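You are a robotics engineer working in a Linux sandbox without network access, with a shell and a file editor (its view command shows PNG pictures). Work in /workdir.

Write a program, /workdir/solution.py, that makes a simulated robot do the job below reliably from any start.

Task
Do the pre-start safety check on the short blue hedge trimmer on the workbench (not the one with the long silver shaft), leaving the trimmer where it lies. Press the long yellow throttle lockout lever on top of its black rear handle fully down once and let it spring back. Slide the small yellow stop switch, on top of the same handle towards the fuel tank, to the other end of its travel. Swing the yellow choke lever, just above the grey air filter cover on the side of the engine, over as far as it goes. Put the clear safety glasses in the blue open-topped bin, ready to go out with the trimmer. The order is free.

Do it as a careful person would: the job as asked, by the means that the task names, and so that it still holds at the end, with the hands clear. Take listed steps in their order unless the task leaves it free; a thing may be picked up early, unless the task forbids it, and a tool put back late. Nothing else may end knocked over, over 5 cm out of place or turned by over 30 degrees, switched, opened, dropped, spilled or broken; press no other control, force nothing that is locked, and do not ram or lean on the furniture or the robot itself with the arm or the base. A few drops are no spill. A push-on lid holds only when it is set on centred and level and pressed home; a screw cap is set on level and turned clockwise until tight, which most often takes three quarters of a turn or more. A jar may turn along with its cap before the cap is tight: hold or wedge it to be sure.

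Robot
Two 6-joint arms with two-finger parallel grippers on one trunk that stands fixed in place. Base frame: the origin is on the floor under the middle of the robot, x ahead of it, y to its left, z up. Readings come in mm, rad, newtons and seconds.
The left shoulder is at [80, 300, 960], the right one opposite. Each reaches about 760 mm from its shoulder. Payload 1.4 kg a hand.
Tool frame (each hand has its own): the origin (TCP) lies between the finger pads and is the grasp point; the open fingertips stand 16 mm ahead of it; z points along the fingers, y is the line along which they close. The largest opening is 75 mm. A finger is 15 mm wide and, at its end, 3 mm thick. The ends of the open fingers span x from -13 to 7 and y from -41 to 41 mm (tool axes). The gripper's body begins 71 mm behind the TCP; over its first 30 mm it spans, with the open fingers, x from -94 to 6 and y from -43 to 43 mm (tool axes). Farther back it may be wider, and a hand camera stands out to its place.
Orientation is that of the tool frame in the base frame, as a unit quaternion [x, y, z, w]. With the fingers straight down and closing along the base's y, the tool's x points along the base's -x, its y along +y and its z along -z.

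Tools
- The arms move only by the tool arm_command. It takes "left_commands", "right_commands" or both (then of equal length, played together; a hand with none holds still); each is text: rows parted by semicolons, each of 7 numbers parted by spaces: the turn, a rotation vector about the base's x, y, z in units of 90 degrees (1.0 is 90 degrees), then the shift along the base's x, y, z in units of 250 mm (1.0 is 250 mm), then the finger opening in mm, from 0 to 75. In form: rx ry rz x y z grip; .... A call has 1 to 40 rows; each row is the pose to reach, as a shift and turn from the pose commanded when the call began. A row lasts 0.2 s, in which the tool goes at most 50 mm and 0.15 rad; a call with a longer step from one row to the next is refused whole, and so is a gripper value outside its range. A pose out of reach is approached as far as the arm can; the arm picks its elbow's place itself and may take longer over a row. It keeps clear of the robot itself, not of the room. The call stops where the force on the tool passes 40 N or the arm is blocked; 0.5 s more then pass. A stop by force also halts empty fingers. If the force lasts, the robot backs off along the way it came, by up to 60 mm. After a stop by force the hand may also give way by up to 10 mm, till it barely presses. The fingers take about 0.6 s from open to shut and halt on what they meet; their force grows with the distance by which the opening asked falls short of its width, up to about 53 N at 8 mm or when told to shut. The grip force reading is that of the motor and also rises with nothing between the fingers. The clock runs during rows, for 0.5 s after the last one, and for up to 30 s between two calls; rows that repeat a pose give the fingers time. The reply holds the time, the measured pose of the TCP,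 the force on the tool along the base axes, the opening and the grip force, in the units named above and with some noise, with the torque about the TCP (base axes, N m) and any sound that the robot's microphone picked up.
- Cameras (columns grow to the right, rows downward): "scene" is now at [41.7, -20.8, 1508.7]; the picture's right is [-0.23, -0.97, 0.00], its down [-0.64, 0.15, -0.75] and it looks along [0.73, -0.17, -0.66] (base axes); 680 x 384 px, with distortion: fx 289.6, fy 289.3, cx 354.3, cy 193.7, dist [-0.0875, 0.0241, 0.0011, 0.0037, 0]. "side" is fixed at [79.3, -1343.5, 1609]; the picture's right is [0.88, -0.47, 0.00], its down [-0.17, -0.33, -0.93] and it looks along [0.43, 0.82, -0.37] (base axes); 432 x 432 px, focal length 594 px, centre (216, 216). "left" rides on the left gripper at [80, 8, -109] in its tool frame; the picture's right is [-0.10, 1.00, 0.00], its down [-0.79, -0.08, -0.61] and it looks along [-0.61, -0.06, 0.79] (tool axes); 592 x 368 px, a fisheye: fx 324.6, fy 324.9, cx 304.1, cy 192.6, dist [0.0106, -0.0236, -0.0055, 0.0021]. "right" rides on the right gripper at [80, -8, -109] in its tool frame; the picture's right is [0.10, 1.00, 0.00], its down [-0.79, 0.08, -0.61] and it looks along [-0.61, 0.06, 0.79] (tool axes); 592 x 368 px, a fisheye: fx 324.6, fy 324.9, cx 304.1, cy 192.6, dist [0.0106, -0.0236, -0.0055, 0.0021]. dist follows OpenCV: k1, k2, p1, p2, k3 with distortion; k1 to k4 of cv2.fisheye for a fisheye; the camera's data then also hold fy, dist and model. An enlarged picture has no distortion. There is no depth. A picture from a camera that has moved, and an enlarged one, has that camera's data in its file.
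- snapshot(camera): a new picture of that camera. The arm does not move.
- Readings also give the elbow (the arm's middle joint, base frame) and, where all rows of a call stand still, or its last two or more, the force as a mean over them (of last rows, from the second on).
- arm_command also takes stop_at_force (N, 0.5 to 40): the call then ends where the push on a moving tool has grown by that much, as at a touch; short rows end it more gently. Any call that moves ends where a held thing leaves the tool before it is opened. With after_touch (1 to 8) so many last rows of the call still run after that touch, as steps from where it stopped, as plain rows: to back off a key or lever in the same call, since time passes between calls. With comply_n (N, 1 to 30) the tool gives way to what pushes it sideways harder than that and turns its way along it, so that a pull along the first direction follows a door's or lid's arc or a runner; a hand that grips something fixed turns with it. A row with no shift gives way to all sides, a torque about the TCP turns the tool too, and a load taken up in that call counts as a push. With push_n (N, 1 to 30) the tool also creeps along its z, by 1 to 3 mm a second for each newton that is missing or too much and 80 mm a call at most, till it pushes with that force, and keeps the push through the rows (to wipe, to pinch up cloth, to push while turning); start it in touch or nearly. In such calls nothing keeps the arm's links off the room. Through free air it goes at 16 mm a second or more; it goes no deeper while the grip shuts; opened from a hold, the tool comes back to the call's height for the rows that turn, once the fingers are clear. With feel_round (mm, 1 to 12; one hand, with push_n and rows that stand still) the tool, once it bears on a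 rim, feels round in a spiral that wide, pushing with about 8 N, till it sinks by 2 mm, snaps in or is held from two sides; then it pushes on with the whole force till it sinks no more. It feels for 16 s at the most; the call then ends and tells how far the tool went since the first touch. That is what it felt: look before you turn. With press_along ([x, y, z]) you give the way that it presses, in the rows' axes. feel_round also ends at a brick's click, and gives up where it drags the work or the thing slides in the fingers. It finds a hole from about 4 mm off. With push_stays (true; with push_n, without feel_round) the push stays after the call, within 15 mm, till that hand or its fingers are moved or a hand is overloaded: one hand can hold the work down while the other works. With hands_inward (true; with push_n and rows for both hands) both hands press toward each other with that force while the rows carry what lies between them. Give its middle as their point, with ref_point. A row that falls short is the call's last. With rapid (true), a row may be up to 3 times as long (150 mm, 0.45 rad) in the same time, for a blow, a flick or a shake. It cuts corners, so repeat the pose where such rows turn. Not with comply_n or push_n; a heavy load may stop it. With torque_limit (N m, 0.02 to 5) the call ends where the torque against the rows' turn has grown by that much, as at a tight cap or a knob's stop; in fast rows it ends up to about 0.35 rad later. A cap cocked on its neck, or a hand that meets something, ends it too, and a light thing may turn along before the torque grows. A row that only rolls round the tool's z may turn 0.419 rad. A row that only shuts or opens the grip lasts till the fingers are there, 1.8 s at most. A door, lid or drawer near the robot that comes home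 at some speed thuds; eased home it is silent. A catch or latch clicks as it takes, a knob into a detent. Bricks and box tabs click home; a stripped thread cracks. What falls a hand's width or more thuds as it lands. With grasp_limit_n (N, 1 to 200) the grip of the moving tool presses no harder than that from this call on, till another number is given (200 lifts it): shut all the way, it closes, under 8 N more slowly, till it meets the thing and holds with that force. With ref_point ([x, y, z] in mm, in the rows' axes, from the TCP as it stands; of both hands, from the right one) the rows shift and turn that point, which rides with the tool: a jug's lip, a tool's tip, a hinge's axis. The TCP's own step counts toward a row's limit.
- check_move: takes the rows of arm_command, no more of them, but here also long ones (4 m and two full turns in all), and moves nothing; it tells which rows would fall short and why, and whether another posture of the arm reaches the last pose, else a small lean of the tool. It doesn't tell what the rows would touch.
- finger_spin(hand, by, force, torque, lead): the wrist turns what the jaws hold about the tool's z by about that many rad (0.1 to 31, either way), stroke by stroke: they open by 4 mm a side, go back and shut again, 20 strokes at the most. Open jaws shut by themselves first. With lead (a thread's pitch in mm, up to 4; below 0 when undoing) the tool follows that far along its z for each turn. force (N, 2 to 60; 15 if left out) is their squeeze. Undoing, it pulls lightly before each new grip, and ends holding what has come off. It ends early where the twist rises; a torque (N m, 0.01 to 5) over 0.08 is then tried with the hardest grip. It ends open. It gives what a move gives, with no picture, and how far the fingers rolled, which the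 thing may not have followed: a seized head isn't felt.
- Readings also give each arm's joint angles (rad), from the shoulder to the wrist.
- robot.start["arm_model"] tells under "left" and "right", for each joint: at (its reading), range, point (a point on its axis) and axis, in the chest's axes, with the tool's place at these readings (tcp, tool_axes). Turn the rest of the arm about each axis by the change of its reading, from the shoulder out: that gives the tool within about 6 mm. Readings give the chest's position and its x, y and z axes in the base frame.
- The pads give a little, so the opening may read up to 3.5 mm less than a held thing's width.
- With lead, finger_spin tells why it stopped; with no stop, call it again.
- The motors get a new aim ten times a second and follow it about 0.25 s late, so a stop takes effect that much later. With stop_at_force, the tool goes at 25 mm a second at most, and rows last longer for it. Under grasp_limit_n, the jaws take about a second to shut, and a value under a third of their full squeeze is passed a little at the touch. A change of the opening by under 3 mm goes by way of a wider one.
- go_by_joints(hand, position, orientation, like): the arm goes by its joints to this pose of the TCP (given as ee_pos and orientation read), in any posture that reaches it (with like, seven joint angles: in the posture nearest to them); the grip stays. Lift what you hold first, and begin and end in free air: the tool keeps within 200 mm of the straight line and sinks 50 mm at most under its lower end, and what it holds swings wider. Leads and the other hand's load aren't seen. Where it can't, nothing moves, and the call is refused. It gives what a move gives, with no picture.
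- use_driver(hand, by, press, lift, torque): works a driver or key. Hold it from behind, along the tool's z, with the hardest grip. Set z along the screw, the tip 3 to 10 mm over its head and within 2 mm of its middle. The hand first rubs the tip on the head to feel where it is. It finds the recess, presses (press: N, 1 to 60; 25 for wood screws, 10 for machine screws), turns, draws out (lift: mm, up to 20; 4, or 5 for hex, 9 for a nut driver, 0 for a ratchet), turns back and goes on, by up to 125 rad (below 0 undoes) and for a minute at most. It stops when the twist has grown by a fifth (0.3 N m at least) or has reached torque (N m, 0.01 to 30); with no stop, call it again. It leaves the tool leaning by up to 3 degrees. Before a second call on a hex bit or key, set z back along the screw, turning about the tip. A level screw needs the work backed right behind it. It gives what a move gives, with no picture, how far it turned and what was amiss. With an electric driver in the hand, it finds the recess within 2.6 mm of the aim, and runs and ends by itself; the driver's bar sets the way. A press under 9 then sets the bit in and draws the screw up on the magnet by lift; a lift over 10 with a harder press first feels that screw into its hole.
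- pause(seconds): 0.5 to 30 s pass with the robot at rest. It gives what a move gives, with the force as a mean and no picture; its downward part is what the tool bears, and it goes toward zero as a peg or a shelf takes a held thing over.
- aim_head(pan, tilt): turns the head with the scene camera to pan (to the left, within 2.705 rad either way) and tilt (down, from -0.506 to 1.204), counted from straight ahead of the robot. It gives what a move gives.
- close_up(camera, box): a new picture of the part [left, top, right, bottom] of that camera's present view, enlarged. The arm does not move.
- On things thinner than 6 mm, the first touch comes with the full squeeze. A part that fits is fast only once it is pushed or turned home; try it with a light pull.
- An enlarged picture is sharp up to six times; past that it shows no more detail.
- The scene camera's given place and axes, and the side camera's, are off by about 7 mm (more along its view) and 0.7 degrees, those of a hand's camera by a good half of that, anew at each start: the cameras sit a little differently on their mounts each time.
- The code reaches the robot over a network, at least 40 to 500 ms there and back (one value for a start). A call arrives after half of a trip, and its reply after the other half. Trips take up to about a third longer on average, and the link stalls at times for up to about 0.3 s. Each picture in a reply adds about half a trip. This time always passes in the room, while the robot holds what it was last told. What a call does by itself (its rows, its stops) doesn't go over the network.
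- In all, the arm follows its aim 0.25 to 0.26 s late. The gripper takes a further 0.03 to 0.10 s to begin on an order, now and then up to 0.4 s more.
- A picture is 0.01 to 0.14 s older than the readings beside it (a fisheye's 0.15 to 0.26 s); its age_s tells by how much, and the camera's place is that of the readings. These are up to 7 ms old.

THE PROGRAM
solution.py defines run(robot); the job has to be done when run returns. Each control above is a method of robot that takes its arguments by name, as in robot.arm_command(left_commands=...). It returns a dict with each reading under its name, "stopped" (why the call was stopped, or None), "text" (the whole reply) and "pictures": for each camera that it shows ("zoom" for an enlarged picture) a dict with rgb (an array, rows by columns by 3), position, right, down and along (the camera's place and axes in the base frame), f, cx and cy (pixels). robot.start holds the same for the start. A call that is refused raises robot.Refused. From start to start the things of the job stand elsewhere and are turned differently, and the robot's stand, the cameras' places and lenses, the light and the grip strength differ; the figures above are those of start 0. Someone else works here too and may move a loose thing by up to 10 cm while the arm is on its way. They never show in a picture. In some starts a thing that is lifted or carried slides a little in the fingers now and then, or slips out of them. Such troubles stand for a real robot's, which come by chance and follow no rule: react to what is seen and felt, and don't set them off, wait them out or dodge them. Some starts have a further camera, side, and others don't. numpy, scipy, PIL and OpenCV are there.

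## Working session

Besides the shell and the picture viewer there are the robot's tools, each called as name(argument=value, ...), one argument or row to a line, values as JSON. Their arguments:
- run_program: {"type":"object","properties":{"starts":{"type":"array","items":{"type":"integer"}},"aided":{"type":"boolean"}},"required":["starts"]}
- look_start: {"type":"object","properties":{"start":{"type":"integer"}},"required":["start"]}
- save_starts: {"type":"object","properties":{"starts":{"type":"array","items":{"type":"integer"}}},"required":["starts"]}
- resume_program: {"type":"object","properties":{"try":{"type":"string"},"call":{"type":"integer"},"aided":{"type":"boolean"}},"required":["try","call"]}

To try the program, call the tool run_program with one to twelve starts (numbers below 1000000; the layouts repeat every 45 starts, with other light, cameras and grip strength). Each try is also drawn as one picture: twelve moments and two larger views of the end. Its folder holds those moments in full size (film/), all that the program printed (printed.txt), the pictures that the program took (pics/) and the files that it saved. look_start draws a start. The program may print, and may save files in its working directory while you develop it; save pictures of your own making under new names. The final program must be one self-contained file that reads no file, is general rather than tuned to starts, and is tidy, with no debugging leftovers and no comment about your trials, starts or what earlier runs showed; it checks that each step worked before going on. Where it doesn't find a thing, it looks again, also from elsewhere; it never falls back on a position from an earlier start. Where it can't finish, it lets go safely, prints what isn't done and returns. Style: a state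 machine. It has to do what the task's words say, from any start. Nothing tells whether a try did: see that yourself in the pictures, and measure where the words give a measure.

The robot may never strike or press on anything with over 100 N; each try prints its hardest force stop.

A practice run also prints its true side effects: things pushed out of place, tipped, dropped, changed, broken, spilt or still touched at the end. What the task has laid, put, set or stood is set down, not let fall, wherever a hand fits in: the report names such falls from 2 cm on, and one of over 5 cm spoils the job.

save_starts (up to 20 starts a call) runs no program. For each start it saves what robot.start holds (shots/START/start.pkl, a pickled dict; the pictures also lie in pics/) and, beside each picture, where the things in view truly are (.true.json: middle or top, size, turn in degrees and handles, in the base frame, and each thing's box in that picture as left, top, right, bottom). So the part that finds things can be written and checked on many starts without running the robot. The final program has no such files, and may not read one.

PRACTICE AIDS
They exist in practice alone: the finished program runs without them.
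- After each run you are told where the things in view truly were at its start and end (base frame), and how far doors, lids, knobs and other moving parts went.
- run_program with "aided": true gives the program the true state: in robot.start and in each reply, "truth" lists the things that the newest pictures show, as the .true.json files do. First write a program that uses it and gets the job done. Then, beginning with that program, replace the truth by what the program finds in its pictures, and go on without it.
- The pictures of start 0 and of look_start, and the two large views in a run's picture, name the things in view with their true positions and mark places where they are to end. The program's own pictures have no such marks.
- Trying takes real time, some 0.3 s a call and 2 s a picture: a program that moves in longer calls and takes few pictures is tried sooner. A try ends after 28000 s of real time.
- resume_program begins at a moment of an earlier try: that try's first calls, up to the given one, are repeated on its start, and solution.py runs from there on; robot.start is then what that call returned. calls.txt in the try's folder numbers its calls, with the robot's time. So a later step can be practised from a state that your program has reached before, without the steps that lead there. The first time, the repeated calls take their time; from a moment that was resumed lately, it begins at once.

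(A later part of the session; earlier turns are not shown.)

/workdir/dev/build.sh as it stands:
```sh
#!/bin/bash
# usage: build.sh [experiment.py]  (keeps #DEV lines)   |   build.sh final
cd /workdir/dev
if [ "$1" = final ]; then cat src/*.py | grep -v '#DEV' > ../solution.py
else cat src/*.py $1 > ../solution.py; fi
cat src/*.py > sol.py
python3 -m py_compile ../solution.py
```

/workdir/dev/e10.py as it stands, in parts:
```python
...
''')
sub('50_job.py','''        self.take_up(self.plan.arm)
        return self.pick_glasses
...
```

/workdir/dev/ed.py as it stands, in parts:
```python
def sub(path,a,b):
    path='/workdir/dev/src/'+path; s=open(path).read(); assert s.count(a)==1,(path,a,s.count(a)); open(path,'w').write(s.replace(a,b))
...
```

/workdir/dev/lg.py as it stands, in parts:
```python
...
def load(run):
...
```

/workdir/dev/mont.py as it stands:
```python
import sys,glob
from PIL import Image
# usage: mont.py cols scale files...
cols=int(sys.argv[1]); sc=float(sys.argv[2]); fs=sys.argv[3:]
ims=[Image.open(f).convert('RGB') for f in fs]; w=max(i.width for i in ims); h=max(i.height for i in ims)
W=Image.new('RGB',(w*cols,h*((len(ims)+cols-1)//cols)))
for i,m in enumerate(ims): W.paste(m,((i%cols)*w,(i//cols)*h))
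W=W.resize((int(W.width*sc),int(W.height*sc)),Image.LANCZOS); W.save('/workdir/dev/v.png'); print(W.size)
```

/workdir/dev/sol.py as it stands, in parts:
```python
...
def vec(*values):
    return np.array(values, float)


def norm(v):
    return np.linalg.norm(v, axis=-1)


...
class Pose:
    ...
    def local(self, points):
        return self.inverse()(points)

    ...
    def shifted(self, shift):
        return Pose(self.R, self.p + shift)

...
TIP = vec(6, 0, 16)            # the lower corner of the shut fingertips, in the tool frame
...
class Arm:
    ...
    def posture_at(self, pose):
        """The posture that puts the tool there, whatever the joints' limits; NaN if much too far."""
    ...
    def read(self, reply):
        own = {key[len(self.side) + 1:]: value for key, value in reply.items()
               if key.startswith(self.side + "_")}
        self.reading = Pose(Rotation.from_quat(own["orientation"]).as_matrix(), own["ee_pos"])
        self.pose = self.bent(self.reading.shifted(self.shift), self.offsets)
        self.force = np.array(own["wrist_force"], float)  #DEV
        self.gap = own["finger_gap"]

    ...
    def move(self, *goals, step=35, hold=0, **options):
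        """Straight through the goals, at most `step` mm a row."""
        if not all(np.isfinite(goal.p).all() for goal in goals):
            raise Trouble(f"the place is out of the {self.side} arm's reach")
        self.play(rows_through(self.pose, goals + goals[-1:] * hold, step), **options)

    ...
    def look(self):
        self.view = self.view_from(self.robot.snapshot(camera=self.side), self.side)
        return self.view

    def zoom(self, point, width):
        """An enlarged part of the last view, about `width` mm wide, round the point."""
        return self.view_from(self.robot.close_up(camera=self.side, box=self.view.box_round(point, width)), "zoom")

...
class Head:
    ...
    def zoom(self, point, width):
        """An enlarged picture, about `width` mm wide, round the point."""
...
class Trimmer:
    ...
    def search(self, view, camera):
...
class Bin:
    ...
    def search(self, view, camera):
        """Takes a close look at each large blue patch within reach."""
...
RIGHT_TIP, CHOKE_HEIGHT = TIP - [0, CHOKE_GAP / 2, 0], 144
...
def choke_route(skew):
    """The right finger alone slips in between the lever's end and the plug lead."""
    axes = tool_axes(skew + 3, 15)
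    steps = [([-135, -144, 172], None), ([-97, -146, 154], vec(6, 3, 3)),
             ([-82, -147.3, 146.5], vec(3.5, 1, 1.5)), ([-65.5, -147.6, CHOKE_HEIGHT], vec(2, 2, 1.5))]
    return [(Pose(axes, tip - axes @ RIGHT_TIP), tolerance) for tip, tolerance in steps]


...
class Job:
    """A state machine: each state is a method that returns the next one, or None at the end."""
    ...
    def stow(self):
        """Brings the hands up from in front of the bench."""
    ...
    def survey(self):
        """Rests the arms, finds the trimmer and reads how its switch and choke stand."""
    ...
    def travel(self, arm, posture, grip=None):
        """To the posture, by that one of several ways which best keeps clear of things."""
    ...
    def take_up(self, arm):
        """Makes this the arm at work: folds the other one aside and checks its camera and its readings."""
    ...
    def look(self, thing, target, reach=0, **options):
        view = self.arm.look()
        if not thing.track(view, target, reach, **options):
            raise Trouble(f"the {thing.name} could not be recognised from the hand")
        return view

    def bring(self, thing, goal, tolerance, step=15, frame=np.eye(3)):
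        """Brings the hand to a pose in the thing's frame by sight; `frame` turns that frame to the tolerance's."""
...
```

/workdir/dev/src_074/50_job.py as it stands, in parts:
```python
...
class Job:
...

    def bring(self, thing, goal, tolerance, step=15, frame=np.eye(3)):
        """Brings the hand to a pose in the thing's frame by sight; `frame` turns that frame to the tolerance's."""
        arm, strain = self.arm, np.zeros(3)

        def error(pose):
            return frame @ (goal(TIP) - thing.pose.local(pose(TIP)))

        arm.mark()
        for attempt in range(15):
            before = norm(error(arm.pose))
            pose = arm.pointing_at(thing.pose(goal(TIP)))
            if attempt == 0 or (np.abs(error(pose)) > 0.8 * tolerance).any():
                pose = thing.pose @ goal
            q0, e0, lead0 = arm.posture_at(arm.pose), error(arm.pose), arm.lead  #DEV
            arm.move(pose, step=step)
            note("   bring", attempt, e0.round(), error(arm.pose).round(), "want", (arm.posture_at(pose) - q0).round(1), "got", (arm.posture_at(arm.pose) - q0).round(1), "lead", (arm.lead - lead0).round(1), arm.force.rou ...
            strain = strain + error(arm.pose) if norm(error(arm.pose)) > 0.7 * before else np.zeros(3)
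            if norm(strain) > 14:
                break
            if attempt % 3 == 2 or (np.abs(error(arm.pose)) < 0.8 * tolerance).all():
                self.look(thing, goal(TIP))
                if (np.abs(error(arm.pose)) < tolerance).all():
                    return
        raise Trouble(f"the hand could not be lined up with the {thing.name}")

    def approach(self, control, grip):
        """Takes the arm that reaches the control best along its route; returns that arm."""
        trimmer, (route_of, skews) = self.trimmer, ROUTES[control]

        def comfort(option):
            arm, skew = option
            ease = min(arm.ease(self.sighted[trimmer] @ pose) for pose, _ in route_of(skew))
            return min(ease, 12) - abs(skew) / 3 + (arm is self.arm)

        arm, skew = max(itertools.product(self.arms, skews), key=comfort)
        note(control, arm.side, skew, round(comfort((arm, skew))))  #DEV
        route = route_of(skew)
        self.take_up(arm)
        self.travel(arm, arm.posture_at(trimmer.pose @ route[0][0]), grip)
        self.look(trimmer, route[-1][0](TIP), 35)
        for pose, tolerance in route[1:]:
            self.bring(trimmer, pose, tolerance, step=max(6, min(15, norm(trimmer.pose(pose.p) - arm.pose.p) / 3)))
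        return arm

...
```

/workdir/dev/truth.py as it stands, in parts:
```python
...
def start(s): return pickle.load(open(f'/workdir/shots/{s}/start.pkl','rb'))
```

resume_program(
  try="075_start725",
  call=103,
  aided=true,
)

```text
start 725: the program ran to its end; ended at 150 s after 6 calls; force stops 0; side effects: trimmer choke is still touched; trimmer choke was not taken as far as it goes; picture: runs/077_start725/film.png
truly, at the start (base frame, mm): short hedge trimmer throttle lockout lever middle [590.0, 172.0, 1046.0], turned to -0.0 degrees (shut 0.0, open 9.0); short hedge trimmer stop switch middle [590.0, 113.0, 1065.0], slid to -0.0 (shut 0.0, open 11.0); short hedge trimmer choke lever middle [528.0, -99.0, 1065.0], turned to 0.0 degrees (shut 0.0, open 45.0); safety glasses middle [410.0, -226.0, 941.0], turned -67.0 degrees; parts bin middle [545.0, -572.0, 982.0], turned -12.0 degrees; safety glasses right temple middle [433.0, -221.0, 947.0], turned to -0.0 degrees (shut 0.0, open 88.0); safety glasses left temple middle [436.0, -210.0, 947.0], turned to -0.0 degrees (shut 0.0, open 88.0); short hedge trimmer throttle trigger middle [590.0, 134.0, 1012.0], turned to -0.0 degrees (shut 0.0, open 22.0); short hedge trimmer spark plug boot middle [555.0, -168.0, 1036.0], turned to -0.0 degrees (shut 0.0, open 38.0); short hedge trimmer filter cover knob middle [486.0, -93.0, 1023.0], turned to 0.0 degrees (shut 0.0, open 90.0); short hedge trimmer air filter cover middle [501.0, -93.0, 1024.0], turned to 0.0 degrees (shut 0.0, open 100.0); short hedge trimmer primer bulb middle [532.0, -40.0, 995.0], slid to -0.0 (shut 0.0, open 6.0); short hedge trimmer fuel cap middle [590.0, 32.0, 1062.0], turned -90.0 degrees; short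 hedge trimmer middle [592.0, -12.0, 1024.0], turned -90.0 degrees
truly, at the end (base frame, mm): short hedge trimmer throttle lockout lever middle [585.0, 170.0, 1046.0], turned to -0.0 degrees (shut 0.0, open 9.0); short hedge trimmer stop switch middle [592.0, 100.0, 1067.0], slid to 11.0 (shut 0.0, open 11.0); short hedge trimmer choke lever middle [548.0, -106.0, 1065.0], turned to -0.0 degrees (shut 0.0, open 45.0); safety glasses middle [555.0, -569.0, 945.0], turned -74.0 degrees; parts bin middle [545.0, -572.0, 982.0], turned -12.0 degrees; short hedge trimmer air filter cover middle [520.0, -102.0, 1024.0], turned to 0.0 degrees (shut 0.0, open 100.0); short hedge trimmer filter cover knob middle [506.0, -104.0, 1023.0], turned to 0.0 degrees (shut 0.0, open 90.0); short hedge trimmer primer bulb middle [547.0, -47.0, 995.0], slid to -0.0 (shut 0.0, open 6.0); short hedge trimmer starter handle middle [557.0, -9.0, 1123.0], slid to -0.0 (shut 0.0, open 450.0); short hedge trimmer middle [604.0, -14.0, 1024.0], turned -85.0 degrees; short hedge trimmer spark plug boot middle [581.0, -172.0, 1036.0], turned to -0.0 degrees (shut 0.0, open 38.0); short hedge trimmer fuel cap middle [598.0, 30.0, 1062.0], turned -85.0 degrees; short hedge trimmer throttle trigger middle [589.0, 131.0, 1012.0], turned to -0.0 degrees (shut 0.0, open 22.0)
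truly, parts that move: short hedge trimmer throttle lockout lever turns from 0 (shut) to 9 (open) degrees: -0 at the start, -0 to 9 on the way, -0 at the end; short hedge trimmer stop switch slides from 0 (shut) to 11 (open) mm: -0 at the start, -0 to 11 on the way, 11 at the end; short hedge trimmer choke lever turns from 0 (shut) to 45 (open) degrees: 0 at the start, 0 to 0 on the way, -0 at the end; safety glasses right temple turns from 0 (shut) to 88 (open) degrees: -0 at the start, -0 to 0.2 on the way, -0 at the end; safety glasses left temple turns from 0 (shut) to 88 (open) degrees: -0 at the start, -0 to 0.1 on the way, -0 at the end; short hedge trimmer throttle trigger turns from 0 (shut) to 22 (open) degrees: -0 at the start, -0 to -0 on the way, -0 at the end; short hedge trimmer spark plug boot turns from 0 (shut) to 38 (open) degrees: -0 at the start, -0 to -0 on the way, -0 at the end; short hedge trimmer filter cover knob turns from 0 (shut) to 90 (open) degrees: 0 at the start, 0 to 0 on the way, 0 at the end
{'right_ee_pos': [524.5, -87.3, 1071.8], 'right_orientation': [0.006, 0.795, 0.043, 0.605], 'right_wrist_force': [-2.5, 0.4, 3.0], 'right_wrist_torque': [-0.11, -0.01, -0.23], 'right_finger_gap': 74.5, 'right_gripper_force': 0.0, 'right_joint angles': [0.564, 0.131, 0.0, 1.847, -0.103, 2.051, 0.222], 'right_elbow': [107.7, -270.1, 1221.9]}
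[('short hedge trimmer throttle lockout lever', [585.0, 170.0, 1046.0], None), ('short hedge trimmer stop switch', [592.0, 100.0, 1067.0], None), ('short hedge trimmer choke lever', [548.0, -106.0, 1065.0], None), ('safety glasses', [555.0, -569.0, 945.0], -74.0), ('parts bin', [545.0, -572.0, 982.0], -12.0), ('short hedge trimmer air filter cover', [520.0, -102.0, 1024.0], None), ('short hedge trimmer filter cover knob', [506.0, -104.0, 1023.0], None), ('short hedge trimmer primer bulb', [547.0, -47.0, 995.0], None), ('short hedge trimmer starter handle', [557.0, -9.0, 1123.0], None), ('short hedge trimmer', [604.0, -14.0, 1024.0], -85.0), ('short hedge trimmer spark plug boot', [581.0, -172.0, 1036.0], None), ('short hedge trimmer fuel cap', [598.0, 30.0, 1062.0], -85.0), ('short hedge trimmer throttle trigger', [589.0, 131.0, 1012.0], None)]
[('short hedge trimmer throttle lockout lever', [585.0, 170.0, 1046.0], None), ('short hedge trimmer stop switch', [592.0, 100.0, 1067.0], None), ('short hedge trimmer choke lever', [548.0, -106.0, 1065.0], None), ('safety glasses', [555.0, -569.0, 945.0], -74.0), ('parts bin', [545.0, -572.0, 982.0], -12.0), ('short hedge trimmer air filter cover', [520.0, -102.0, 1024.0], None), ('short hedge trimmer filter cover knob', [506.0, -104.0, 1023.0], None), ('short hedge trimmer primer bulb', [547.0, -47.0, 995.0], None), ('short hedge trimmer starter handle', [557.0, -9.0, 1123.0], None), ('short hedge trimmer', [604.0, -14.0, 1024.0], -85.0), ('short hedge trimmer spark plug boot', [581.0, -172.0, 1036.0], None), ('short hedge trimmer fuel cap', [598.0, 30.0, 1062.0], -85.0), ('short hedge trimmer throttle trigger', [589.0, 131.0, 1012.0], None)]
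```

```bash
cd /workdir/runs/075_start725/pics; for n in 094 098 103 106 108 111 113 118 122 126 131 134; do python3 -c "
import json; d=json.load(open('${n}_right.json')); print('$n', {k:d[k] for k in d if k in ('position','age_s','along','time','clock')})"; done; cd ../../077_start725; ls pics; head -3 calls.txt; python3 /workdir/dev/mont.py 2 1 pics/*zoom.png
```

```text
094 {'position': [459.7, 120.3, 1029.0], 'along': [0.894, -0.1565, 0.4199], 'age_s': 0.172}
098 {'position': [459.1, 121.6, 1017.0], 'along': [0.897, -0.1657, 0.4098], 'age_s': 0.171}
103 {'position': [392.5, 122.3, 1043.2], 'along': [0.9062, -0.1472, 0.3964], 'age_s': 0.171}
106 {'position': [314.7, -84.8, 1047.6], 'along': [0.9156, 0.0477, 0.3993], 'age_s': 0.194}
108 {'position': [355.2, -85.3, 1033.9], 'along': [0.9291, 0.0421, 0.3675], 'age_s': 0.167}
111 {'position': [371.3, -85.8, 1028.8], 'along': [0.9299, 0.0388, 0.3659], 'age_s': 0.18}
113 {'position': [370.3, -86.9, 1028.1], 'along': [0.9326, 0.0415, 0.3586], 'age_s': 0.176}
118 {'position': [386.4, -88.6, 1025.3], 'along': [0.9288, 0.0501, 0.3672], 'age_s': 0.186}
122 {'position': [398.2, -96.2, 1023.6], 'along': [0.9222, 0.0719, 0.38], 'age_s': 0.178}
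126 {'position': [396.9, -101.3, 1020.8], 'along': [0.9305, 0.061, 0.3612], 'age_s': 0.167}
131 {'position': [403.3, -106.8, 1021.6], 'along': [0.9257, 0.1323, 0.3545], 'age_s': 0.165}
134 {'position': [404.4, -106.1, 1022.9], 'along': [0.9229, 0.126, 0.364], 'age_s': 0.188}
123_right.json
123_right.png
124_scene.json
124_scene.png
126_scene.json
126_scene.png
127_zoom.json
127_zoom.png
128_zoom.json
128_zoom.png
129_side.json
129_side.png
1 1.7 s arm_command
2 3.5 s arm_command
3 4.9 s arm_command
(1360, 592)
```

View /workdir/dev/v.png

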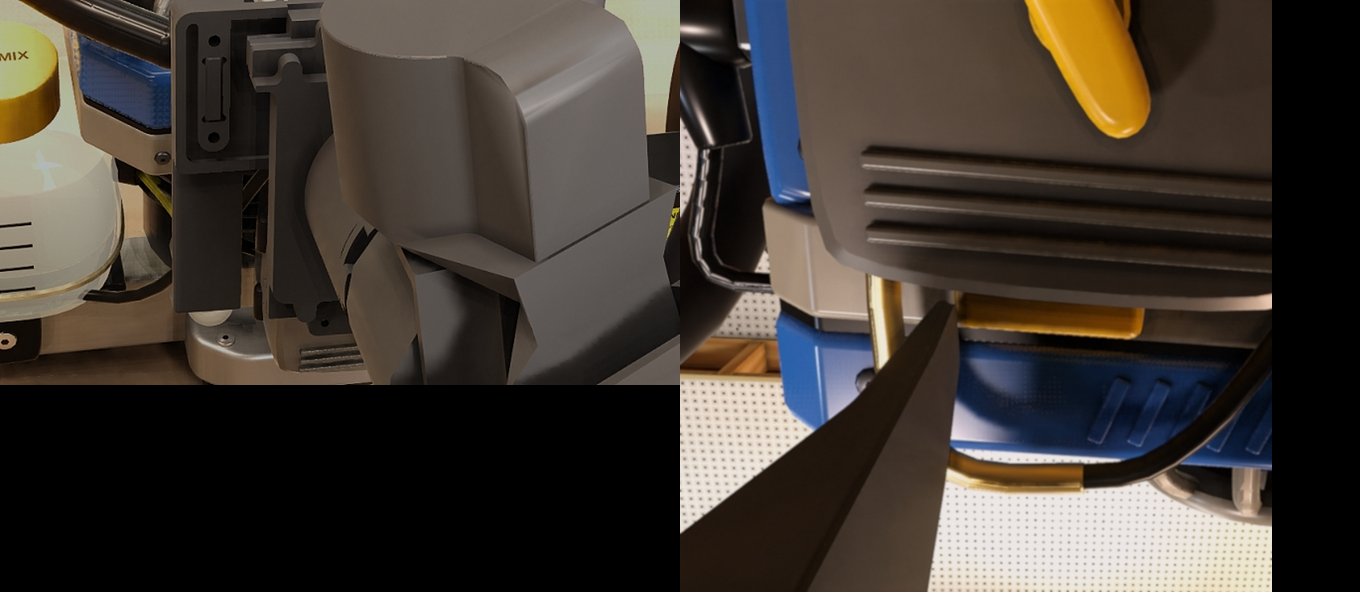

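```bash
cd /workdir/runs; python3 - <<'E'
import glob,re,collections
rows=[]
for f in sorted(glob.glob('0[4-7]*_start*/notes.txt')):
    t=open(f).read()
    for part in t.split('TASK ')[1:]:
        if not part.startswith('choke'): continue
        head=part.split('  push')[0]
        Ls=re.findall(r' L\d+ t \S+ (?:LOST )?j=(\d+)/(\d+) tip=\[\s*(-?\d+)\s+(-?\d+)\s+(-?\d+)\]',head)
        late=[tuple(map(int,l)) for l in Ls if int(l[2])>-90]
        p=re.findall(r'push \[\s*(-?\d+)\.\s+(-?\d+)\.',part)
        rows.append((f.split('/')[0],len(late),max([l[0] for l in late],default=-1),late,p[:1],'TROUBLE' in part))
print(len(rows))
print(collections.Counter(r[2] for r in rows)); print(collections.Counter(r[1] for r in rows))
print(collections.Counter(r[4][0][1] for r in rows if r[4]))
for r in rows:
    if r[2]>=3 or r[5] or r[1]>4: print(r)
E
grep -n -i "lead" /workdir/dev/*.py | grep -v "sol\|final\|old_\|\.lead\|lead0" | head -10
```

```text
133
Counter({1: 95, 2: 23, 0: 9, 3: 4, 4: 1, 6: 1})
Counter({2: 76, 3: 37, 4: 13, 5: 3, 7: 2, 6: 1, 8: 1})
Counter({'-141': 58, '-142': 35, '-140': 28, '-139': 8, '-138': 2, '-143': 1})
('041_start235', 3, 3, [(1, 0, -84, -110, 146), (3, 0, -68, -110, 146), (1, 0, -67, -110, 145)], [('-70', '-141')], False)
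('041_start236', 5, 1, [(1, 0, -84, -110, 148), (0, 0, -84, -110, 148), (1, 0, -85, -109, 146), (1, 0, -85, -111, 147), (1, 0, -69, -110, 144)], [('-72', '-140')], False)
('042_start237', 3, 3, [(3, 1, -83, -110, 150), (1, 0, -83, -110, 147), (1, 0, -69, -111, 144)], [('-66', '-141')], False)
('058_start325', 7, 4, [(1, 0, -84, -109, 149), (4, 1, -84, -110, 149), (4, 0, -85, -109, 142), (1, 0, -84, -109, 144), (0, 0, -82, -110, 147), (1, 0, -68, -110, 147), (0, 0, -68, -111, 145)], [('-73', '-140')], False)
('060_start341', 7, 6, [(2, 0, -83, -111, 147), (0, 0, -83, -110, 145), (1, 0, -69, -109, 148), (6, 1, -67, -110, 149), (5, 0, -67, -109, 142), (1, 0, -66, -110, 141), (1, 0, -67, -110, 141)], [], True)
('062_start349', 5, 1, [(1, 1, -83, -110, 145), (1, 1, -83, -109, 144), (0, 0, -81, -110, 147), (1, 0, -69, -110, 148), (1, 0, -67, -111, 144)], [('-68', '-142')], False)
('062_start355', 5, 1, [(1, 0, -83, -108, 147), (1, 0, -83, -112, 147), (1, 0, -83, -109, 146), (0, 0, -83, -110, 147), (0, 0, -68, -110, 143)], [('-70', '-141')], False)
('062_start357', 6, 3, [(0, 0, -84, -110, 147), (1, 0, -70, -112, 145), (0, 0, -67, -109, 142), (3, 0, -67, -110, 142), (0, 0, -66, -110, 142), (1, 0, -67, -110, 145)], [('-71', '-138')], False)
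('065_start494', 3, 3, [(1, 0, -87, -109, 145), (3, 0, -68, -111, 146), (0, 0, -68, -110, 145)], [('-69', '-141')], False)
('073_start627', 8, 1, [(0, 0, -84, -109, 146), (1, 0, -83, -111, 147), (0, 0, -84, -109, 144), (1, 0, -84, -109, 145), (1, 0, -82, -111, 148), (1, 0, -83, -109, 144), (1, 0, -83, -110, 146), (0, 0, -69, -111, 144)], [('-73', '-140')], False)
/workdir/dev/cq.py:16:        if x[3][2]<float(sys.argv[2]): print(x[0],x[1],x[2],x[3].round(),x[4],'lead',x[5][:4],x[6].round(),x[7][0])
```

```bash
cd /workdir/dev; cat > xz.py <<'E'


def run(robot):
    job = Job(robot)
    job.stow(); job.survey()
    arm, trimmer = job.arms[1], job.trimmer
    route = choke_route(0)
    job.take_up(arm)
    job.travel(arm, arm.posture_at(trimmer.pose @ route[0][0]), 75)
    job.look(trimmer, route[-1][0](TIP), 35)
    job.bring(trimmer, *route[1])
    for dy in (0, -2, -3, -4, -5, -6, -7, -8):
        job.bring(trimmer, route[2][0].shifted([0, dy, 0]), vec(3.5, 1, 1.5), step=6)
        goal = route[3][0].shifted([-1, dy, 0])
        arm.move(trimmer.pose @ goal, step=6)
        a = trimmer.pose.local(arm.pose(RIGHT_TIP)); f = arm.force
        job.look(trimmer, goal(TIP))
        b = trimmer.pose.local(arm.pose(RIGHT_TIP))
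        arm.zoom(arm.pose(RIGHT_TIP), 80)
        print(dy, a.round(1), b.round(1), f, [(t["name"][20:], t["centre"], t.get("now")) for t in LAST["truth"] if "choke" in t["name"] or "boot" in t["name"]])
        arm.move(trimmer.pose @ route[2][0].shifted([0, dy, 0]), step=6)
E
./build.sh xz.py
```

```text
(no output)
```

run_program(
  starts=[725],
  aided=true,
)

```text
start 725: the program ran to its end; ended at 69 s after 85 calls; force stops 0; side effects: trimmer lockout was not taken as far as it goes; trimmer choke was not taken as far as it goes; picture: runs/078_start725/film.png
truly, at the start (base frame, mm): short hedge trimmer throttle lockout lever middle [590.0, 172.0, 1046.0], turned to -0.0 degrees (shut 0.0, open 9.0); short hedge trimmer stop switch middle [590.0, 113.0, 1065.0], slid to -0.0 (shut 0.0, open 11.0); short hedge trimmer choke lever middle [528.0, -99.0, 1065.0], turned to 0.0 degrees (shut 0.0, open 45.0); safety glasses middle [410.0, -226.0, 941.0], turned -67.0 degrees; parts bin middle [545.0, -572.0, 982.0], turned -12.0 degrees; safety glasses right temple middle [433.0, -221.0, 947.0], turned to -0.0 degrees (shut 0.0, open 88.0); safety glasses left temple middle [436.0, -210.0, 947.0], turned to -0.0 degrees (shut 0.0, open 88.0); short hedge trimmer throttle trigger middle [590.0, 134.0, 1012.0], turned to -0.0 degrees (shut 0.0, open 22.0); short hedge trimmer spark plug boot middle [555.0, -168.0, 1036.0], turned to -0.0 degrees (shut 0.0, open 38.0); short hedge trimmer filter cover knob middle [486.0, -93.0, 1023.0], turned to 0.0 degrees (shut 0.0, open 90.0); short hedge trimmer air filter cover middle [501.0, -93.0, 1024.0], turned to 0.0 degrees (shut 0.0, open 100.0); short hedge trimmer primer bulb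 middle [532.0, -40.0, 995.0], slid to -0.0 (shut 0.0, open 6.0); short hedge trimmer fuel cap middle [590.0, 32.0, 1062.0], turned -90.0 degrees; short hedge trimmer middle [592.0, -12.0, 1024.0], turned -90.0 degrees
truly, at the end (base frame, mm): short hedge trimmer throttle lockout lever middle [590.0, 172.0, 1046.0], turned to -0.0 degrees (shut 0.0, open 9.0); short hedge trimmer stop switch middle [590.0, 113.0, 1065.0], slid to -0.0 (shut 0.0, open 11.0); short hedge trimmer choke lever middle [528.0, -99.0, 1065.0], turned to 0.0 degrees (shut 0.0, open 45.0); safety glasses middle [410.0, -226.0, 941.0], turned -67.0 degrees; parts bin middle [545.0, -572.0, 982.0], turned -12.0 degrees; short hedge trimmer air filter cover middle [501.0, -93.0, 1024.0], turned to 0.4 degrees (shut 0.0, open 100.0); short hedge trimmer filter cover knob middle [486.0, -93.0, 1023.0], turned to 0.0 degrees (shut 0.0, open 90.0); short hedge trimmer primer bulb middle [532.0, -40.0, 995.0], slid to -0.0 (shut 0.0, open 6.0); short hedge trimmer spark plug boot middle [556.0, -168.0, 1036.0], turned to -0.0 degrees (shut 0.0, open 38.0); short hedge trimmer middle [592.0, -12.0, 1024.0], turned -90.0 degrees; short hedge trimmer starter handle middle [546.0, -3.0, 1123.0], slid to -0.0 (shut 0.0, open 450.0); short hedge trimmer fuel cap middle [590.0, 32.0, 1062.0], turned -90.0 degrees; safety glasses left temple middle [436.0, -210.0, 947.0], turned to -0.0 degrees (shut 0.0, open 88.0); safety glasses right temple middle [433.0, -221.0, 947.0], turned to -0.0 degrees (shut 0.0, open 88.0); short hedge trimmer throttle trigger middle [590.0, 134.0, 1012.0], turned to -0.0 degrees (shut 0.0, open 22.0)
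truly, parts that move: short hedge trimmer throttle lockout lever turns from 0 (shut) to 9 (open) degrees: -0 at the start, -0 to -0 on the way, -0 at the end; short hedge trimmer stop switch slides from 0 (shut) to 11 (open) mm: -0 at the start, -0 to -0 on the way, -0 at the end; short hedge trimmer choke lever turns from 0 (shut) to 45 (open) degrees: 0 at the start, 0 to 0 on the way, 0 at the end; safety glasses right temple turns from 0 (shut) to 88 (open) degrees: -0 at the start, -0 to -0 on the way, -0 at the end; safety glasses left temple turns from 0 (shut) to 88 (open) degrees: -0 at the start, -0 to -0 on the way, -0 at the end; short hedge trimmer throttle trigger turns from 0 (shut) to 22 (open) degrees: -0 at the start, -0 to -0 on the way, -0 at the end; short hedge trimmer spark plug boot turns from 0 (shut) to 38 (open) degrees: -0 at the start, -0 to -0 on the way, -0 at the end; short hedge trimmer filter cover knob turns from 0 (shut) to 90 (open) degrees: 0 at the start, 0 to 0 on the way, 0 at the end
0 [ -66.7 -146.5  143.4] [ -67. -147.  143.] [-6.  -3.8 -2.5] [('choke lever', [528.0, -99.0, 1065.0], 0.0), ('spark plug boot', [555.0, -168.0, 1036.0], -0.0)]
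-2 [ -68.1 -149.7  142.7] [ -69.5 -147.8  143.6] [-6.4 -2.3 -1.5] [('choke lever', [528.0, -99.0, 1065.0], 0.0), ('spark plug boot', [555.0, -168.0, 1036.0], -0.0)]
-3 [ -68.  -149.9  144.7] [ -69.1 -147.9  144.2] [-5.7 -4.6 -2.8] [('choke lever', [528.0, -99.0, 1065.0], 0.0), ('spark plug boot', [555.0, -168.0, 1036.0], -0.0)]
-4 [ -67.  -152.7  141.7] [ -66.9 -150.1  141.9] [-3.4 -2.2 -0.8] [('choke lever', [528.0, -99.0, 1065.0], 0.0), ('spark plug boot', [555.0, -168.0, 1036.0], -0.0)]
-5 [ -69.7 -151.7  144.2] [ -70.9 -150.4  144.8] [-2.9 -1.5 -1.4] [('choke lever', [528.0, -99.0, 1065.0], 0.0), ('spark plug boot', [555.0, -168.0, 1036.0], -0.0)]
-6 [ -68.8 -153.   142.8] [ -68.9 -150.4  143.5] [-3.3 -2.3 -0.9] [('choke lever', [528.0, -99.0, 1065.0], 0.0), ('spark plug boot', [555.0, -168.0, 1036.0], -0.0)]
-7 [ -70.2 -154.4  146.1] [ -72.6 -152.7  146.1] [-10.3  -1.9  -1.1] [('choke lever', [528.0, -99.0, 1065.0], 0.0), ('spark plug boot', [556.0, -168.0, 1036.0], -0.0)]
-8 [ -71.  -153.8  144.5] [ -74.3 -153.5  143.1] [-8.4 -3.  -1.4] [('choke lever', [528.0, -99.0, 1065.0], 0.0), ('spark plug boot', [556.0, -168.0, 1036.0], -0.0)]
```

```bash
cd /workdir/runs/078_start725; python3 /workdir/dev/mont.py 4 0.6 $(ls pics/*zoom.png | tail -8)
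```

```text
(1420, 710)
```

View /workdir/dev/v.png

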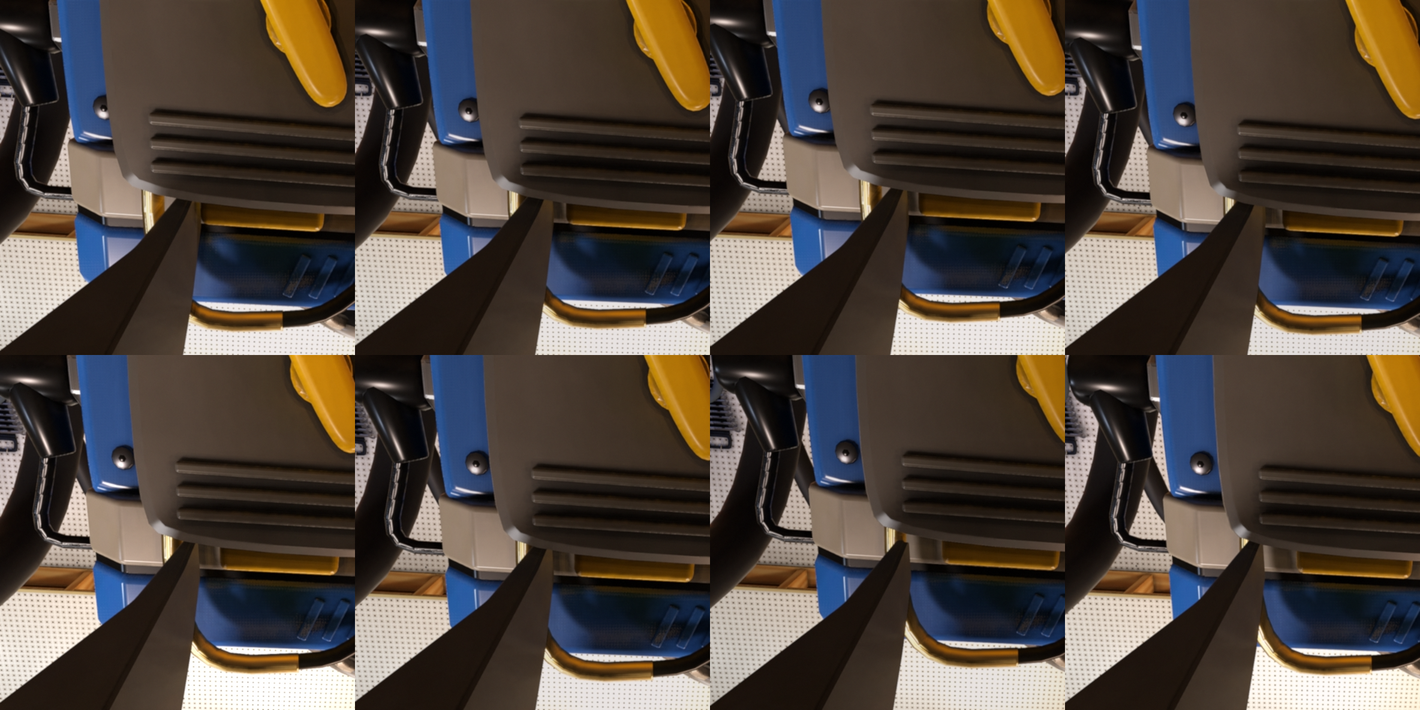

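```bash
cd /workdir/runs; python3 - <<'E'
import glob,re,collections
st=collections.defaultdict(collections.Counter)
for f in sorted(glob.glob('0[5-7]*_start*/notes.txt')):
    t=open(f).read()
    for part in t.split('TASK ')[1:]:
        name=part.split()[0]
        if name not in('choke','lever','switch'): continue
        m=re.search(r'\n'+name+r' (left|right)',part)
        if not m: continue
        body=re.split(r'\n  push|\ngap |\nTROUBLE',part[m.start():])[0]
        step=-1
        for l in body.split('\n'):
            if l.startswith('   bring 0'): step+=1
            m=re.search(r' L\d+ t \S+ j=(\d+)/',l)
            if m and step>=0: st[name,step][int(m.group(1))]+=1
for k in sorted(st): print(k,sorted(st[k].items()))
E
```

```text
('choke', 0) [(0, 9), (1, 31), (2, 37), (3, 28), (4, 13), (5, 12), (6, 3)]
('choke', 1) [(0, 46), (1, 85), (2, 12), (4, 2)]
('choke', 2) [(0, 43), (1, 67), (2, 10), (3, 2), (5, 1), (6, 1)]
('lever', 0) [(0, 27), (1, 60), (2, 24), (3, 32), (4, 21), (5, 9), (6, 6), (7, 2)]
('lever', 1) [(0, 15), (1, 71), (2, 32), (3, 4), (4, 3)]
('switch', 0) [(0, 38), (1, 57), (2, 21), (3, 34), (4, 21), (5, 12), (6, 5), (7, 1), (8, 2), (9, 2)]
('switch', 1) [(0, 21), (1, 76), (2, 25), (3, 9), (4, 1)]
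```

```bash
cd /workdir/dev; python3 - <<'E'
from ed import *
sub('39_controls', "([-82, -147.3, 146.5], vec(3.5, 1, 1.5)), ([-65.5, -147.6, CHOKE_HEIGHT]", "([-82, -148.1, 146.5], vec(3.5, 1, 1.5)), ([-65.5, -148.2, CHOKE_HEIGHT]") if False else None
import inspect, ed; print(inspect.getsource(ed))
E
```

```text
def sub(path,a,b):
    path='/workdir/dev/src/'+path; s=open(path).read(); assert s.count(a)==1,(path,a,s.count(a)); open(path,'w').write(s.replace(a,b))
def cut(path,a,b,new):
    path='/workdir/dev/src/'+path; s=open(path).read(); assert s.count(a)==1,(path,a,s.count(a)); i=s.index(a); j=s.index(b,i); open(path,'w').write(s[:i]+new+s[j:])
```

```bash
cd /workdir/dev; python3 - <<'E'
from ed import *
sub('39_controls.py', "([-82, -147.3, 146.5], vec(3.5, 1, 1.5)), ([-65.5, -147.6, CHOKE_HEIGHT]", "([-82, -148.1, 146.5], vec(3.5, 1, 1.5)), ([-65.5, -148.2, CHOKE_HEIGHT]")
sub('50_job.py', '''    def bring(self, thing, goal, tolerance, step=15, frame=np.eye(3)):
        """Brings the hand to a pose in the thing's frame by sight; `frame` turns that frame to the tolerance's."""
''', '''    def bring(self, thing, goal, tolerance, step=15, frame=np.eye(3), drift=np.inf):
        """Brings the hand to a pose in the thing's frame by sight; `frame` turns that frame to the tolerance's.

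        It gives up if the hand is held back, or if the thing has moved by more than `drift`, as when it is pushed."""
''')
sub('50_job.py', '''                self.look(thing, goal(TIP))
                if (np.abs(error(arm.pose)) < tolerance).all():
''', '''                expected = error(arm.pose)
                self.look(thing, goal(TIP))
                if norm(error(arm.pose) - expected) > drift:
                    break
                if (np.abs(error(arm.pose)) < tolerance).all():
''')
sub('50_job.py', '''        for pose, tolerance in route[1:]:
            self.bring(trimmer, pose, tolerance, step=max(6, min(15, norm(trimmer.pose(pose.p) - arm.pose.p) / 3)))
''', '''        for (pose, tolerance), drift in zip(route[1:], (np.inf, 6, 6)):
            step = np.clip(norm(trimmer.pose(pose.p) - arm.pose.p) / 3, 6, 15)
            self.bring(trimmer, pose, tolerance, step, drift=drift)
''')
E
./build.sh
```

```text
(no output)
```

run_program(
  starts=[732,733,734,735,736,737,738,739,740,741,742,770],
)

```text
start 732: the program ran to its end; ended at 188 s after 108 calls; force stops 0; side effects: none; picture: runs/079_start732/film.png
truly, at the start (base frame, mm): short hedge trimmer throttle lockout lever middle [640.0, 139.0, 1046.0], turned to -0.0 degrees (shut 0.0, open 9.0); short hedge trimmer stop switch middle [640.0, 80.0, 1065.0], slid to -0.0 (shut 0.0, open 11.0); short hedge trimmer choke lever middle [578.0, -132.0, 1065.0], turned to 0.0 degrees (shut 0.0, open 45.0); safety glasses middle [502.0, -357.0, 941.0], turned 174.0 degrees; parts bin middle [548.0, -526.0, 982.0], turned 180.0 degrees; safety glasses right temple middle [495.0, -380.0, 947.0], turned to -0.0 degrees (shut 0.0, open 88.0); safety glasses left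 temple middle [503.0, -388.0, 947.0], turned to -0.0 degrees (shut 0.0, open 88.0); short hedge trimmer filter cover knob middle [536.0, -126.0, 1023.0], turned to 0.0 degrees (shut 0.0, open 90.0); short hedge trimmer air filter cover middle [551.0, -126.0, 1024.0], turned to 0.0 degrees (shut 0.0, open 100.0); short hedge trimmer spark plug boot middle [605.0, -201.0, 1036.0], turned to -0.0 degrees (shut 0.0, open 38.0); short hedge trimmer primer bulb middle [582.0, -73.0, 995.0], slid to -0.0 (shut 0.0, open 6.0); short hedge trimmer throttle trigger middle [640.0, 101.0, 1012.0], turned to -0.0 degrees (shut 0.0, open 22.0); short hedge trimmer middle [642.0, -45.0, 1024.0], turned -90.0 degrees
truly, at the end (base frame, mm): short hedge trimmer throttle lockout lever middle [640.0, 139.0, 1046.0], turned to -0.0 degrees (shut 0.0, open 9.0); short hedge trimmer stop switch middle [640.0, 69.0, 1067.0], slid to 11.0 (shut 0.0, open 11.0); short hedge trimmer choke lever middle [570.0, -125.0, 1065.0], turned to 45.0 degrees (shut 0.0, open 45.0); safety glasses middle [551.0, -496.0, 945.0], turned 105.0 degrees; parts bin middle [548.0, -526.0, 982.0], turned 180.0 degrees; safety glasses left temple middle [522.0, -509.0, 951.0], turned to 0.1 degrees (shut 0.0, open 88.0); safety glasses right temple middle [527.0, -498.0, 951.0], turned to 0.0 degrees (shut 0.0, open 88.0)
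truly, parts that move: short hedge trimmer throttle lockout lever turns from 0 (shut) to 9 (open) degrees: -0 at the start, -0 to 9 on the way, -0 at the end; short hedge trimmer stop switch slides from 0 (shut) to 11 (open) mm: -0 at the start, -0 to 11 on the way, 11 at the end; short hedge trimmer choke lever turns from 0 (shut) to 45 (open) degrees: 0 at the start, 0 to 45 on the way, 45 at the end; safety glasses right temple turns from 0 (shut) to 88 (open) degrees: -0 at the start, -0 to 0.2 on the way, 0 at the end; safety glasses left temple turns from 0 (shut) to 88 (open) degrees: -0 at the start, -0 to 0.3 on the way, 0.1 at the end; short hedge trimmer filter cover knob turns from 0 (shut) to 90 (open) degrees: 0 at the start, 0 to 0 on the way, 0 at the end; short hedge trimmer air filter cover turns from 0 (shut) to 100 (open) degrees: 0 at the start, 0 to 0 on the way, 0 at the end; short hedge trimmer spark plug boot turns from 0 (shut) to 38 (open) degrees: -0 at the start, -0 to -0 on the way, -0 at the end
The whole job is done.

start 733: the program ran to its end; ended at 258 s after 150 calls; force stops 0; side effects: none; picture: runs/079_start733/film.png
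truly, at the start (base frame, mm): short hedge trimmer throttle lockout lever middle [690.0, 293.0, 1046.0], turned to -0.0 degrees (shut 0.0, open 9.0); short hedge trimmer stop switch middle [690.0, 234.0, 1065.0], slid to -0.0 (shut 0.0, open 11.0); short hedge trimmer choke lever middle [628.0, 22.0, 1065.0], turned to 0.0 degrees (shut 0.0, open 45.0); safety glasses middle [561.0, -157.0, 941.0], turned -90.0 degrees; parts bin middle [598.0, -358.0, 982.0], turned 114.0 degrees; safety glasses right temple middle [585.0, -161.0, 947.0], turned to -0.0 degrees (shut 0.0, open 88.0); short hedge trimmer throttle trigger middle [690.0, 255.0, 1012.0], turned to -0.0 degrees (shut 0.0, open 22.0); safety glasses left temple middle [592.0, -152.0, 947.0], turned to -0.0 degrees (shut 0.0, open 88.0); short hedge trimmer primer bulb middle [632.0, 81.0, 995.0], slid to -0.0 (shut 0.0, open 6.0); short hedge trimmer filter cover knob middle [586.0, 28.0, 1023.0], turned to 0.0 degrees (shut 0.0, open 90.0); short hedge trimmer air filter cover middle [601.0, 28.0, 1024.0], turned to 0.0 degrees (shut 0.0, open 100.0); short hedge trimmer fuel cap middle [690.0, 153.0, 1062.0], turned -90.0 degrees; short hedge trimmer starter handle middle [645.0, 118.0, 1123.0], slid to -0.0 (shut 0.0, open 450.0); short hedge trimmer middle [692.0, 109.0, 1024.0], turned -90.0 degrees
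truly, at the end (base frame, mm): short hedge trimmer throttle lockout lever middle [689.0, 293.0, 1046.0], turned to -0.0 degrees (shut 0.0, open 9.0); short hedge trimmer stop switch middle [690.0, 223.0, 1067.0], slid to 11.0 (shut 0.0, open 11.0); short hedge trimmer choke lever middle [620.0, 29.0, 1065.0], turned to 45.0 degrees (shut 0.0, open 45.0); safety glasses middle [617.0, -323.0, 945.0], turned 21.0 degrees; parts bin middle [598.0, -358.0, 982.0], turned 114.0 degrees
truly, parts that move: short hedge trimmer throttle lockout lever turns from 0 (shut) to 9 (open) degrees: -0 at the start, -0 to 9 on the way, -0 at the end; short hedge trimmer stop switch slides from 0 (shut) to 11 (open) mm: -0 at the start, -0 to 11 on the way, 11 at the end; short hedge trimmer choke lever turns from 0 (shut) to 45 (open) degrees: 0 at the start, 0 to 45 on the way, 45 at the end; safety glasses right temple turns from 0 (shut) to 88 (open) degrees: -0 at the start, -0 to 0.1 on the way, 0 at the end; short hedge trimmer throttle trigger turns from 0 (shut) to 22 (open) degrees: -0 at the start, -0 to -0 on the way, -0 at the end; safety glasses left temple turns from 0 (shut) to 88 (open) degrees: -0 at the start, -0 to 0.1 on the way, 0.1 at the end; short hedge trimmer primer bulb slides from 0 (shut) to 6 (open) mm: -0 at the start, -0 to -0 on the way, -0 at the end; short hedge trimmer filter cover knob turns from 0 (shut) to 90 (open) degrees: 0 at the start, 0 to 0 on the way, 0 at the end
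Trouble: the hand could not be lined up with the trimmer.
The whole job is done.

start 734: the program ran to its end; ended at 163 s after 107 calls; force stops 0; side effects: none; picture: runs/079_start734/film.png
truly, at the start (base frame, mm): short hedge trimmer throttle lockout lever middle [590.0, 164.0, 1046.0], turned to -0.0 degrees (shut 0.0, open 9.0); short hedge trimmer stop switch middle [590.0, 105.0, 1065.0], slid to -0.0 (shut 0.0, open 11.0); short hedge trimmer choke lever middle [528.0, -107.0, 1065.0], turned to 0.0 degrees (shut 0.0, open 45.0); safety glasses middle [389.0, -211.0, 941.0], turned -91.0 degrees; parts bin middle [489.0, -496.0, 982.0], turned -113.0 degrees; safety glasses right temple middle [413.0, -216.0, 947.0], turned to 0.0 degrees (shut 0.0, open 88.0); safety glasses left temple middle [420.0, -207.0, 947.0], turned to 0.0 degrees (shut 0.0, open 88.0); short hedge trimmer throttle trigger middle [590.0, 126.0, 1012.0], turned to -0.0 degrees (shut 0.0, open 22.0); short hedge trimmer fuel cap middle [590.0, 24.0, 1062.0], turned -90.0 degrees; short hedge trimmer starter handle middle [545.0, -11.0, 1123.0], slid to -0.0 (shut 0.0, open 450.0); short hedge trimmer primer bulb middle [532.0, -48.0, 995.0], slid to -0.0 (shut 0.0, open 6.0); short hedge trimmer spark plug boot middle [555.0, -176.0, 1036.0], turned to -0.0 degrees (shut 0.0, open 38.0); short hedge trimmer filter cover knob middle [486.0, -101.0, 1023.0], turned to 0.0 degrees (shut 0.0, open 90.0); short hedge trimmer air filter cover middle [501.0, -101.0, 1024.0], turned to 0.0 degrees (shut 0.0, open 100.0)
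truly, at the end (base frame, mm): short hedge trimmer throttle lockout lever middle [590.0, 164.0, 1046.0], turned to -0.0 degrees (shut 0.0, open 9.0); short hedge trimmer stop switch middle [590.0, 94.0, 1067.0], slid to 11.0 (shut 0.0, open 11.0); short hedge trimmer choke lever middle [520.0, -100.0, 1065.0], turned to 45.0 degrees (shut 0.0, open 45.0); safety glasses middle [456.0, -484.0, 945.0], turned -180.0 degrees; parts bin middle [489.0, -496.0, 982.0], turned -113.0 degrees; safety glasses right temple middle [452.0, -508.0, 951.0], turned to -0.0 degrees (shut 0.0, open 88.0); safety glasses left temple middle [461.0, -515.0, 951.0], turned to -0.0 degrees (shut 0.0, open 88.0)
truly, parts that move: short hedge trimmer throttle lockout lever turns from 0 (shut) to 9 (open) degrees: -0 at the start, -0 to 9 on the way, -0 at the end; short hedge trimmer stop switch slides from 0 (shut) to 11 (open) mm: -0 at the start, -0 to 11 on the way, 11 at the end; short hedge trimmer choke lever turns from 0 (shut) to 45 (open) degrees: 0 at the start, 0 to 45 on the way, 45 at the end; safety glasses right temple turns from 0 (shut) to 88 (open) degrees: 0 at the start, 0 to 0.1 on the way, -0 at the end; safety glasses left temple turns from 0 (shut) to 88 (open) degrees: 0 at the start, 0 to 0.3 on the way, -0 at the end; short hedge trimmer throttle trigger turns from 0 (shut) to 22 (open) degrees: -0 at the start, -0 to -0 on the way, -0 at the end; short hedge trimmer starter handle slides from 0 (shut) to 450 (open) mm: -0 at the start, -0 to -0 on the way, -0 at the end; short hedge trimmer primer bulb slides from 0 (shut) to 6 (open) mm: -0 at the start, -0 to -0 on the way, -0 at the end
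The whole job is done.

start 735: the program ran to its end; ended at 185 s after 105 calls; force stops 0; side effects: none; picture: runs/079_start735/film.png
truly, at the start (base frame, mm): short hedge trimmer throttle lockout lever middle [679.0, -438.0, 1046.0], turned to -0.0 degrees (shut 0.0, open 9.0); short hedge trimmer stop switch middle [637.0, -480.0, 1065.0], slid to -0.0 (shut 0.0, open 11.0); short hedge trimmer choke lever middle [444.0, -586.0, 1065.0], turned to 0.0 degrees (shut 0.0, open 45.0); safety glasses middle [300.0, -580.0, 941.0], turned 23.0 degrees; parts bin middle [167.0, -877.0, 982.0], turned 112.0 degrees; safety glasses right temple middle [295.0, -556.0, 947.0], turned to -0.0 degrees (shut 0.0, open 88.0); short hedge trimmer air filter cover middle [429.0, -563.0, 1024.0], turned to 0.0 degrees (shut 0.0, open 100.0); short hedge trimmer primer bulb middle [488.0, -547.0, 995.0], slid to -0.0 (shut 0.0, open 6.0); short hedge trimmer middle [550.0, -570.0, 1024.0], turned -135.0 degrees; short hedge trimmer starter handle middle [524.0, -531.0, 1123.0], slid to -0.0 (shut 0.0, open 450.0); short hedge trimmer spark plug boot middle [414.0, -654.0, 1036.0], turned to -0.0 degrees (shut 0.0, open 38.0); short hedge trimmer throttle trigger middle [652.0, -465.0, 1012.0], turned to -0.0 degrees (shut 0.0, open 22.0); short hedge trimmer fuel cap middle [580.0, -537.0, 1062.0], turned -135.0 degrees
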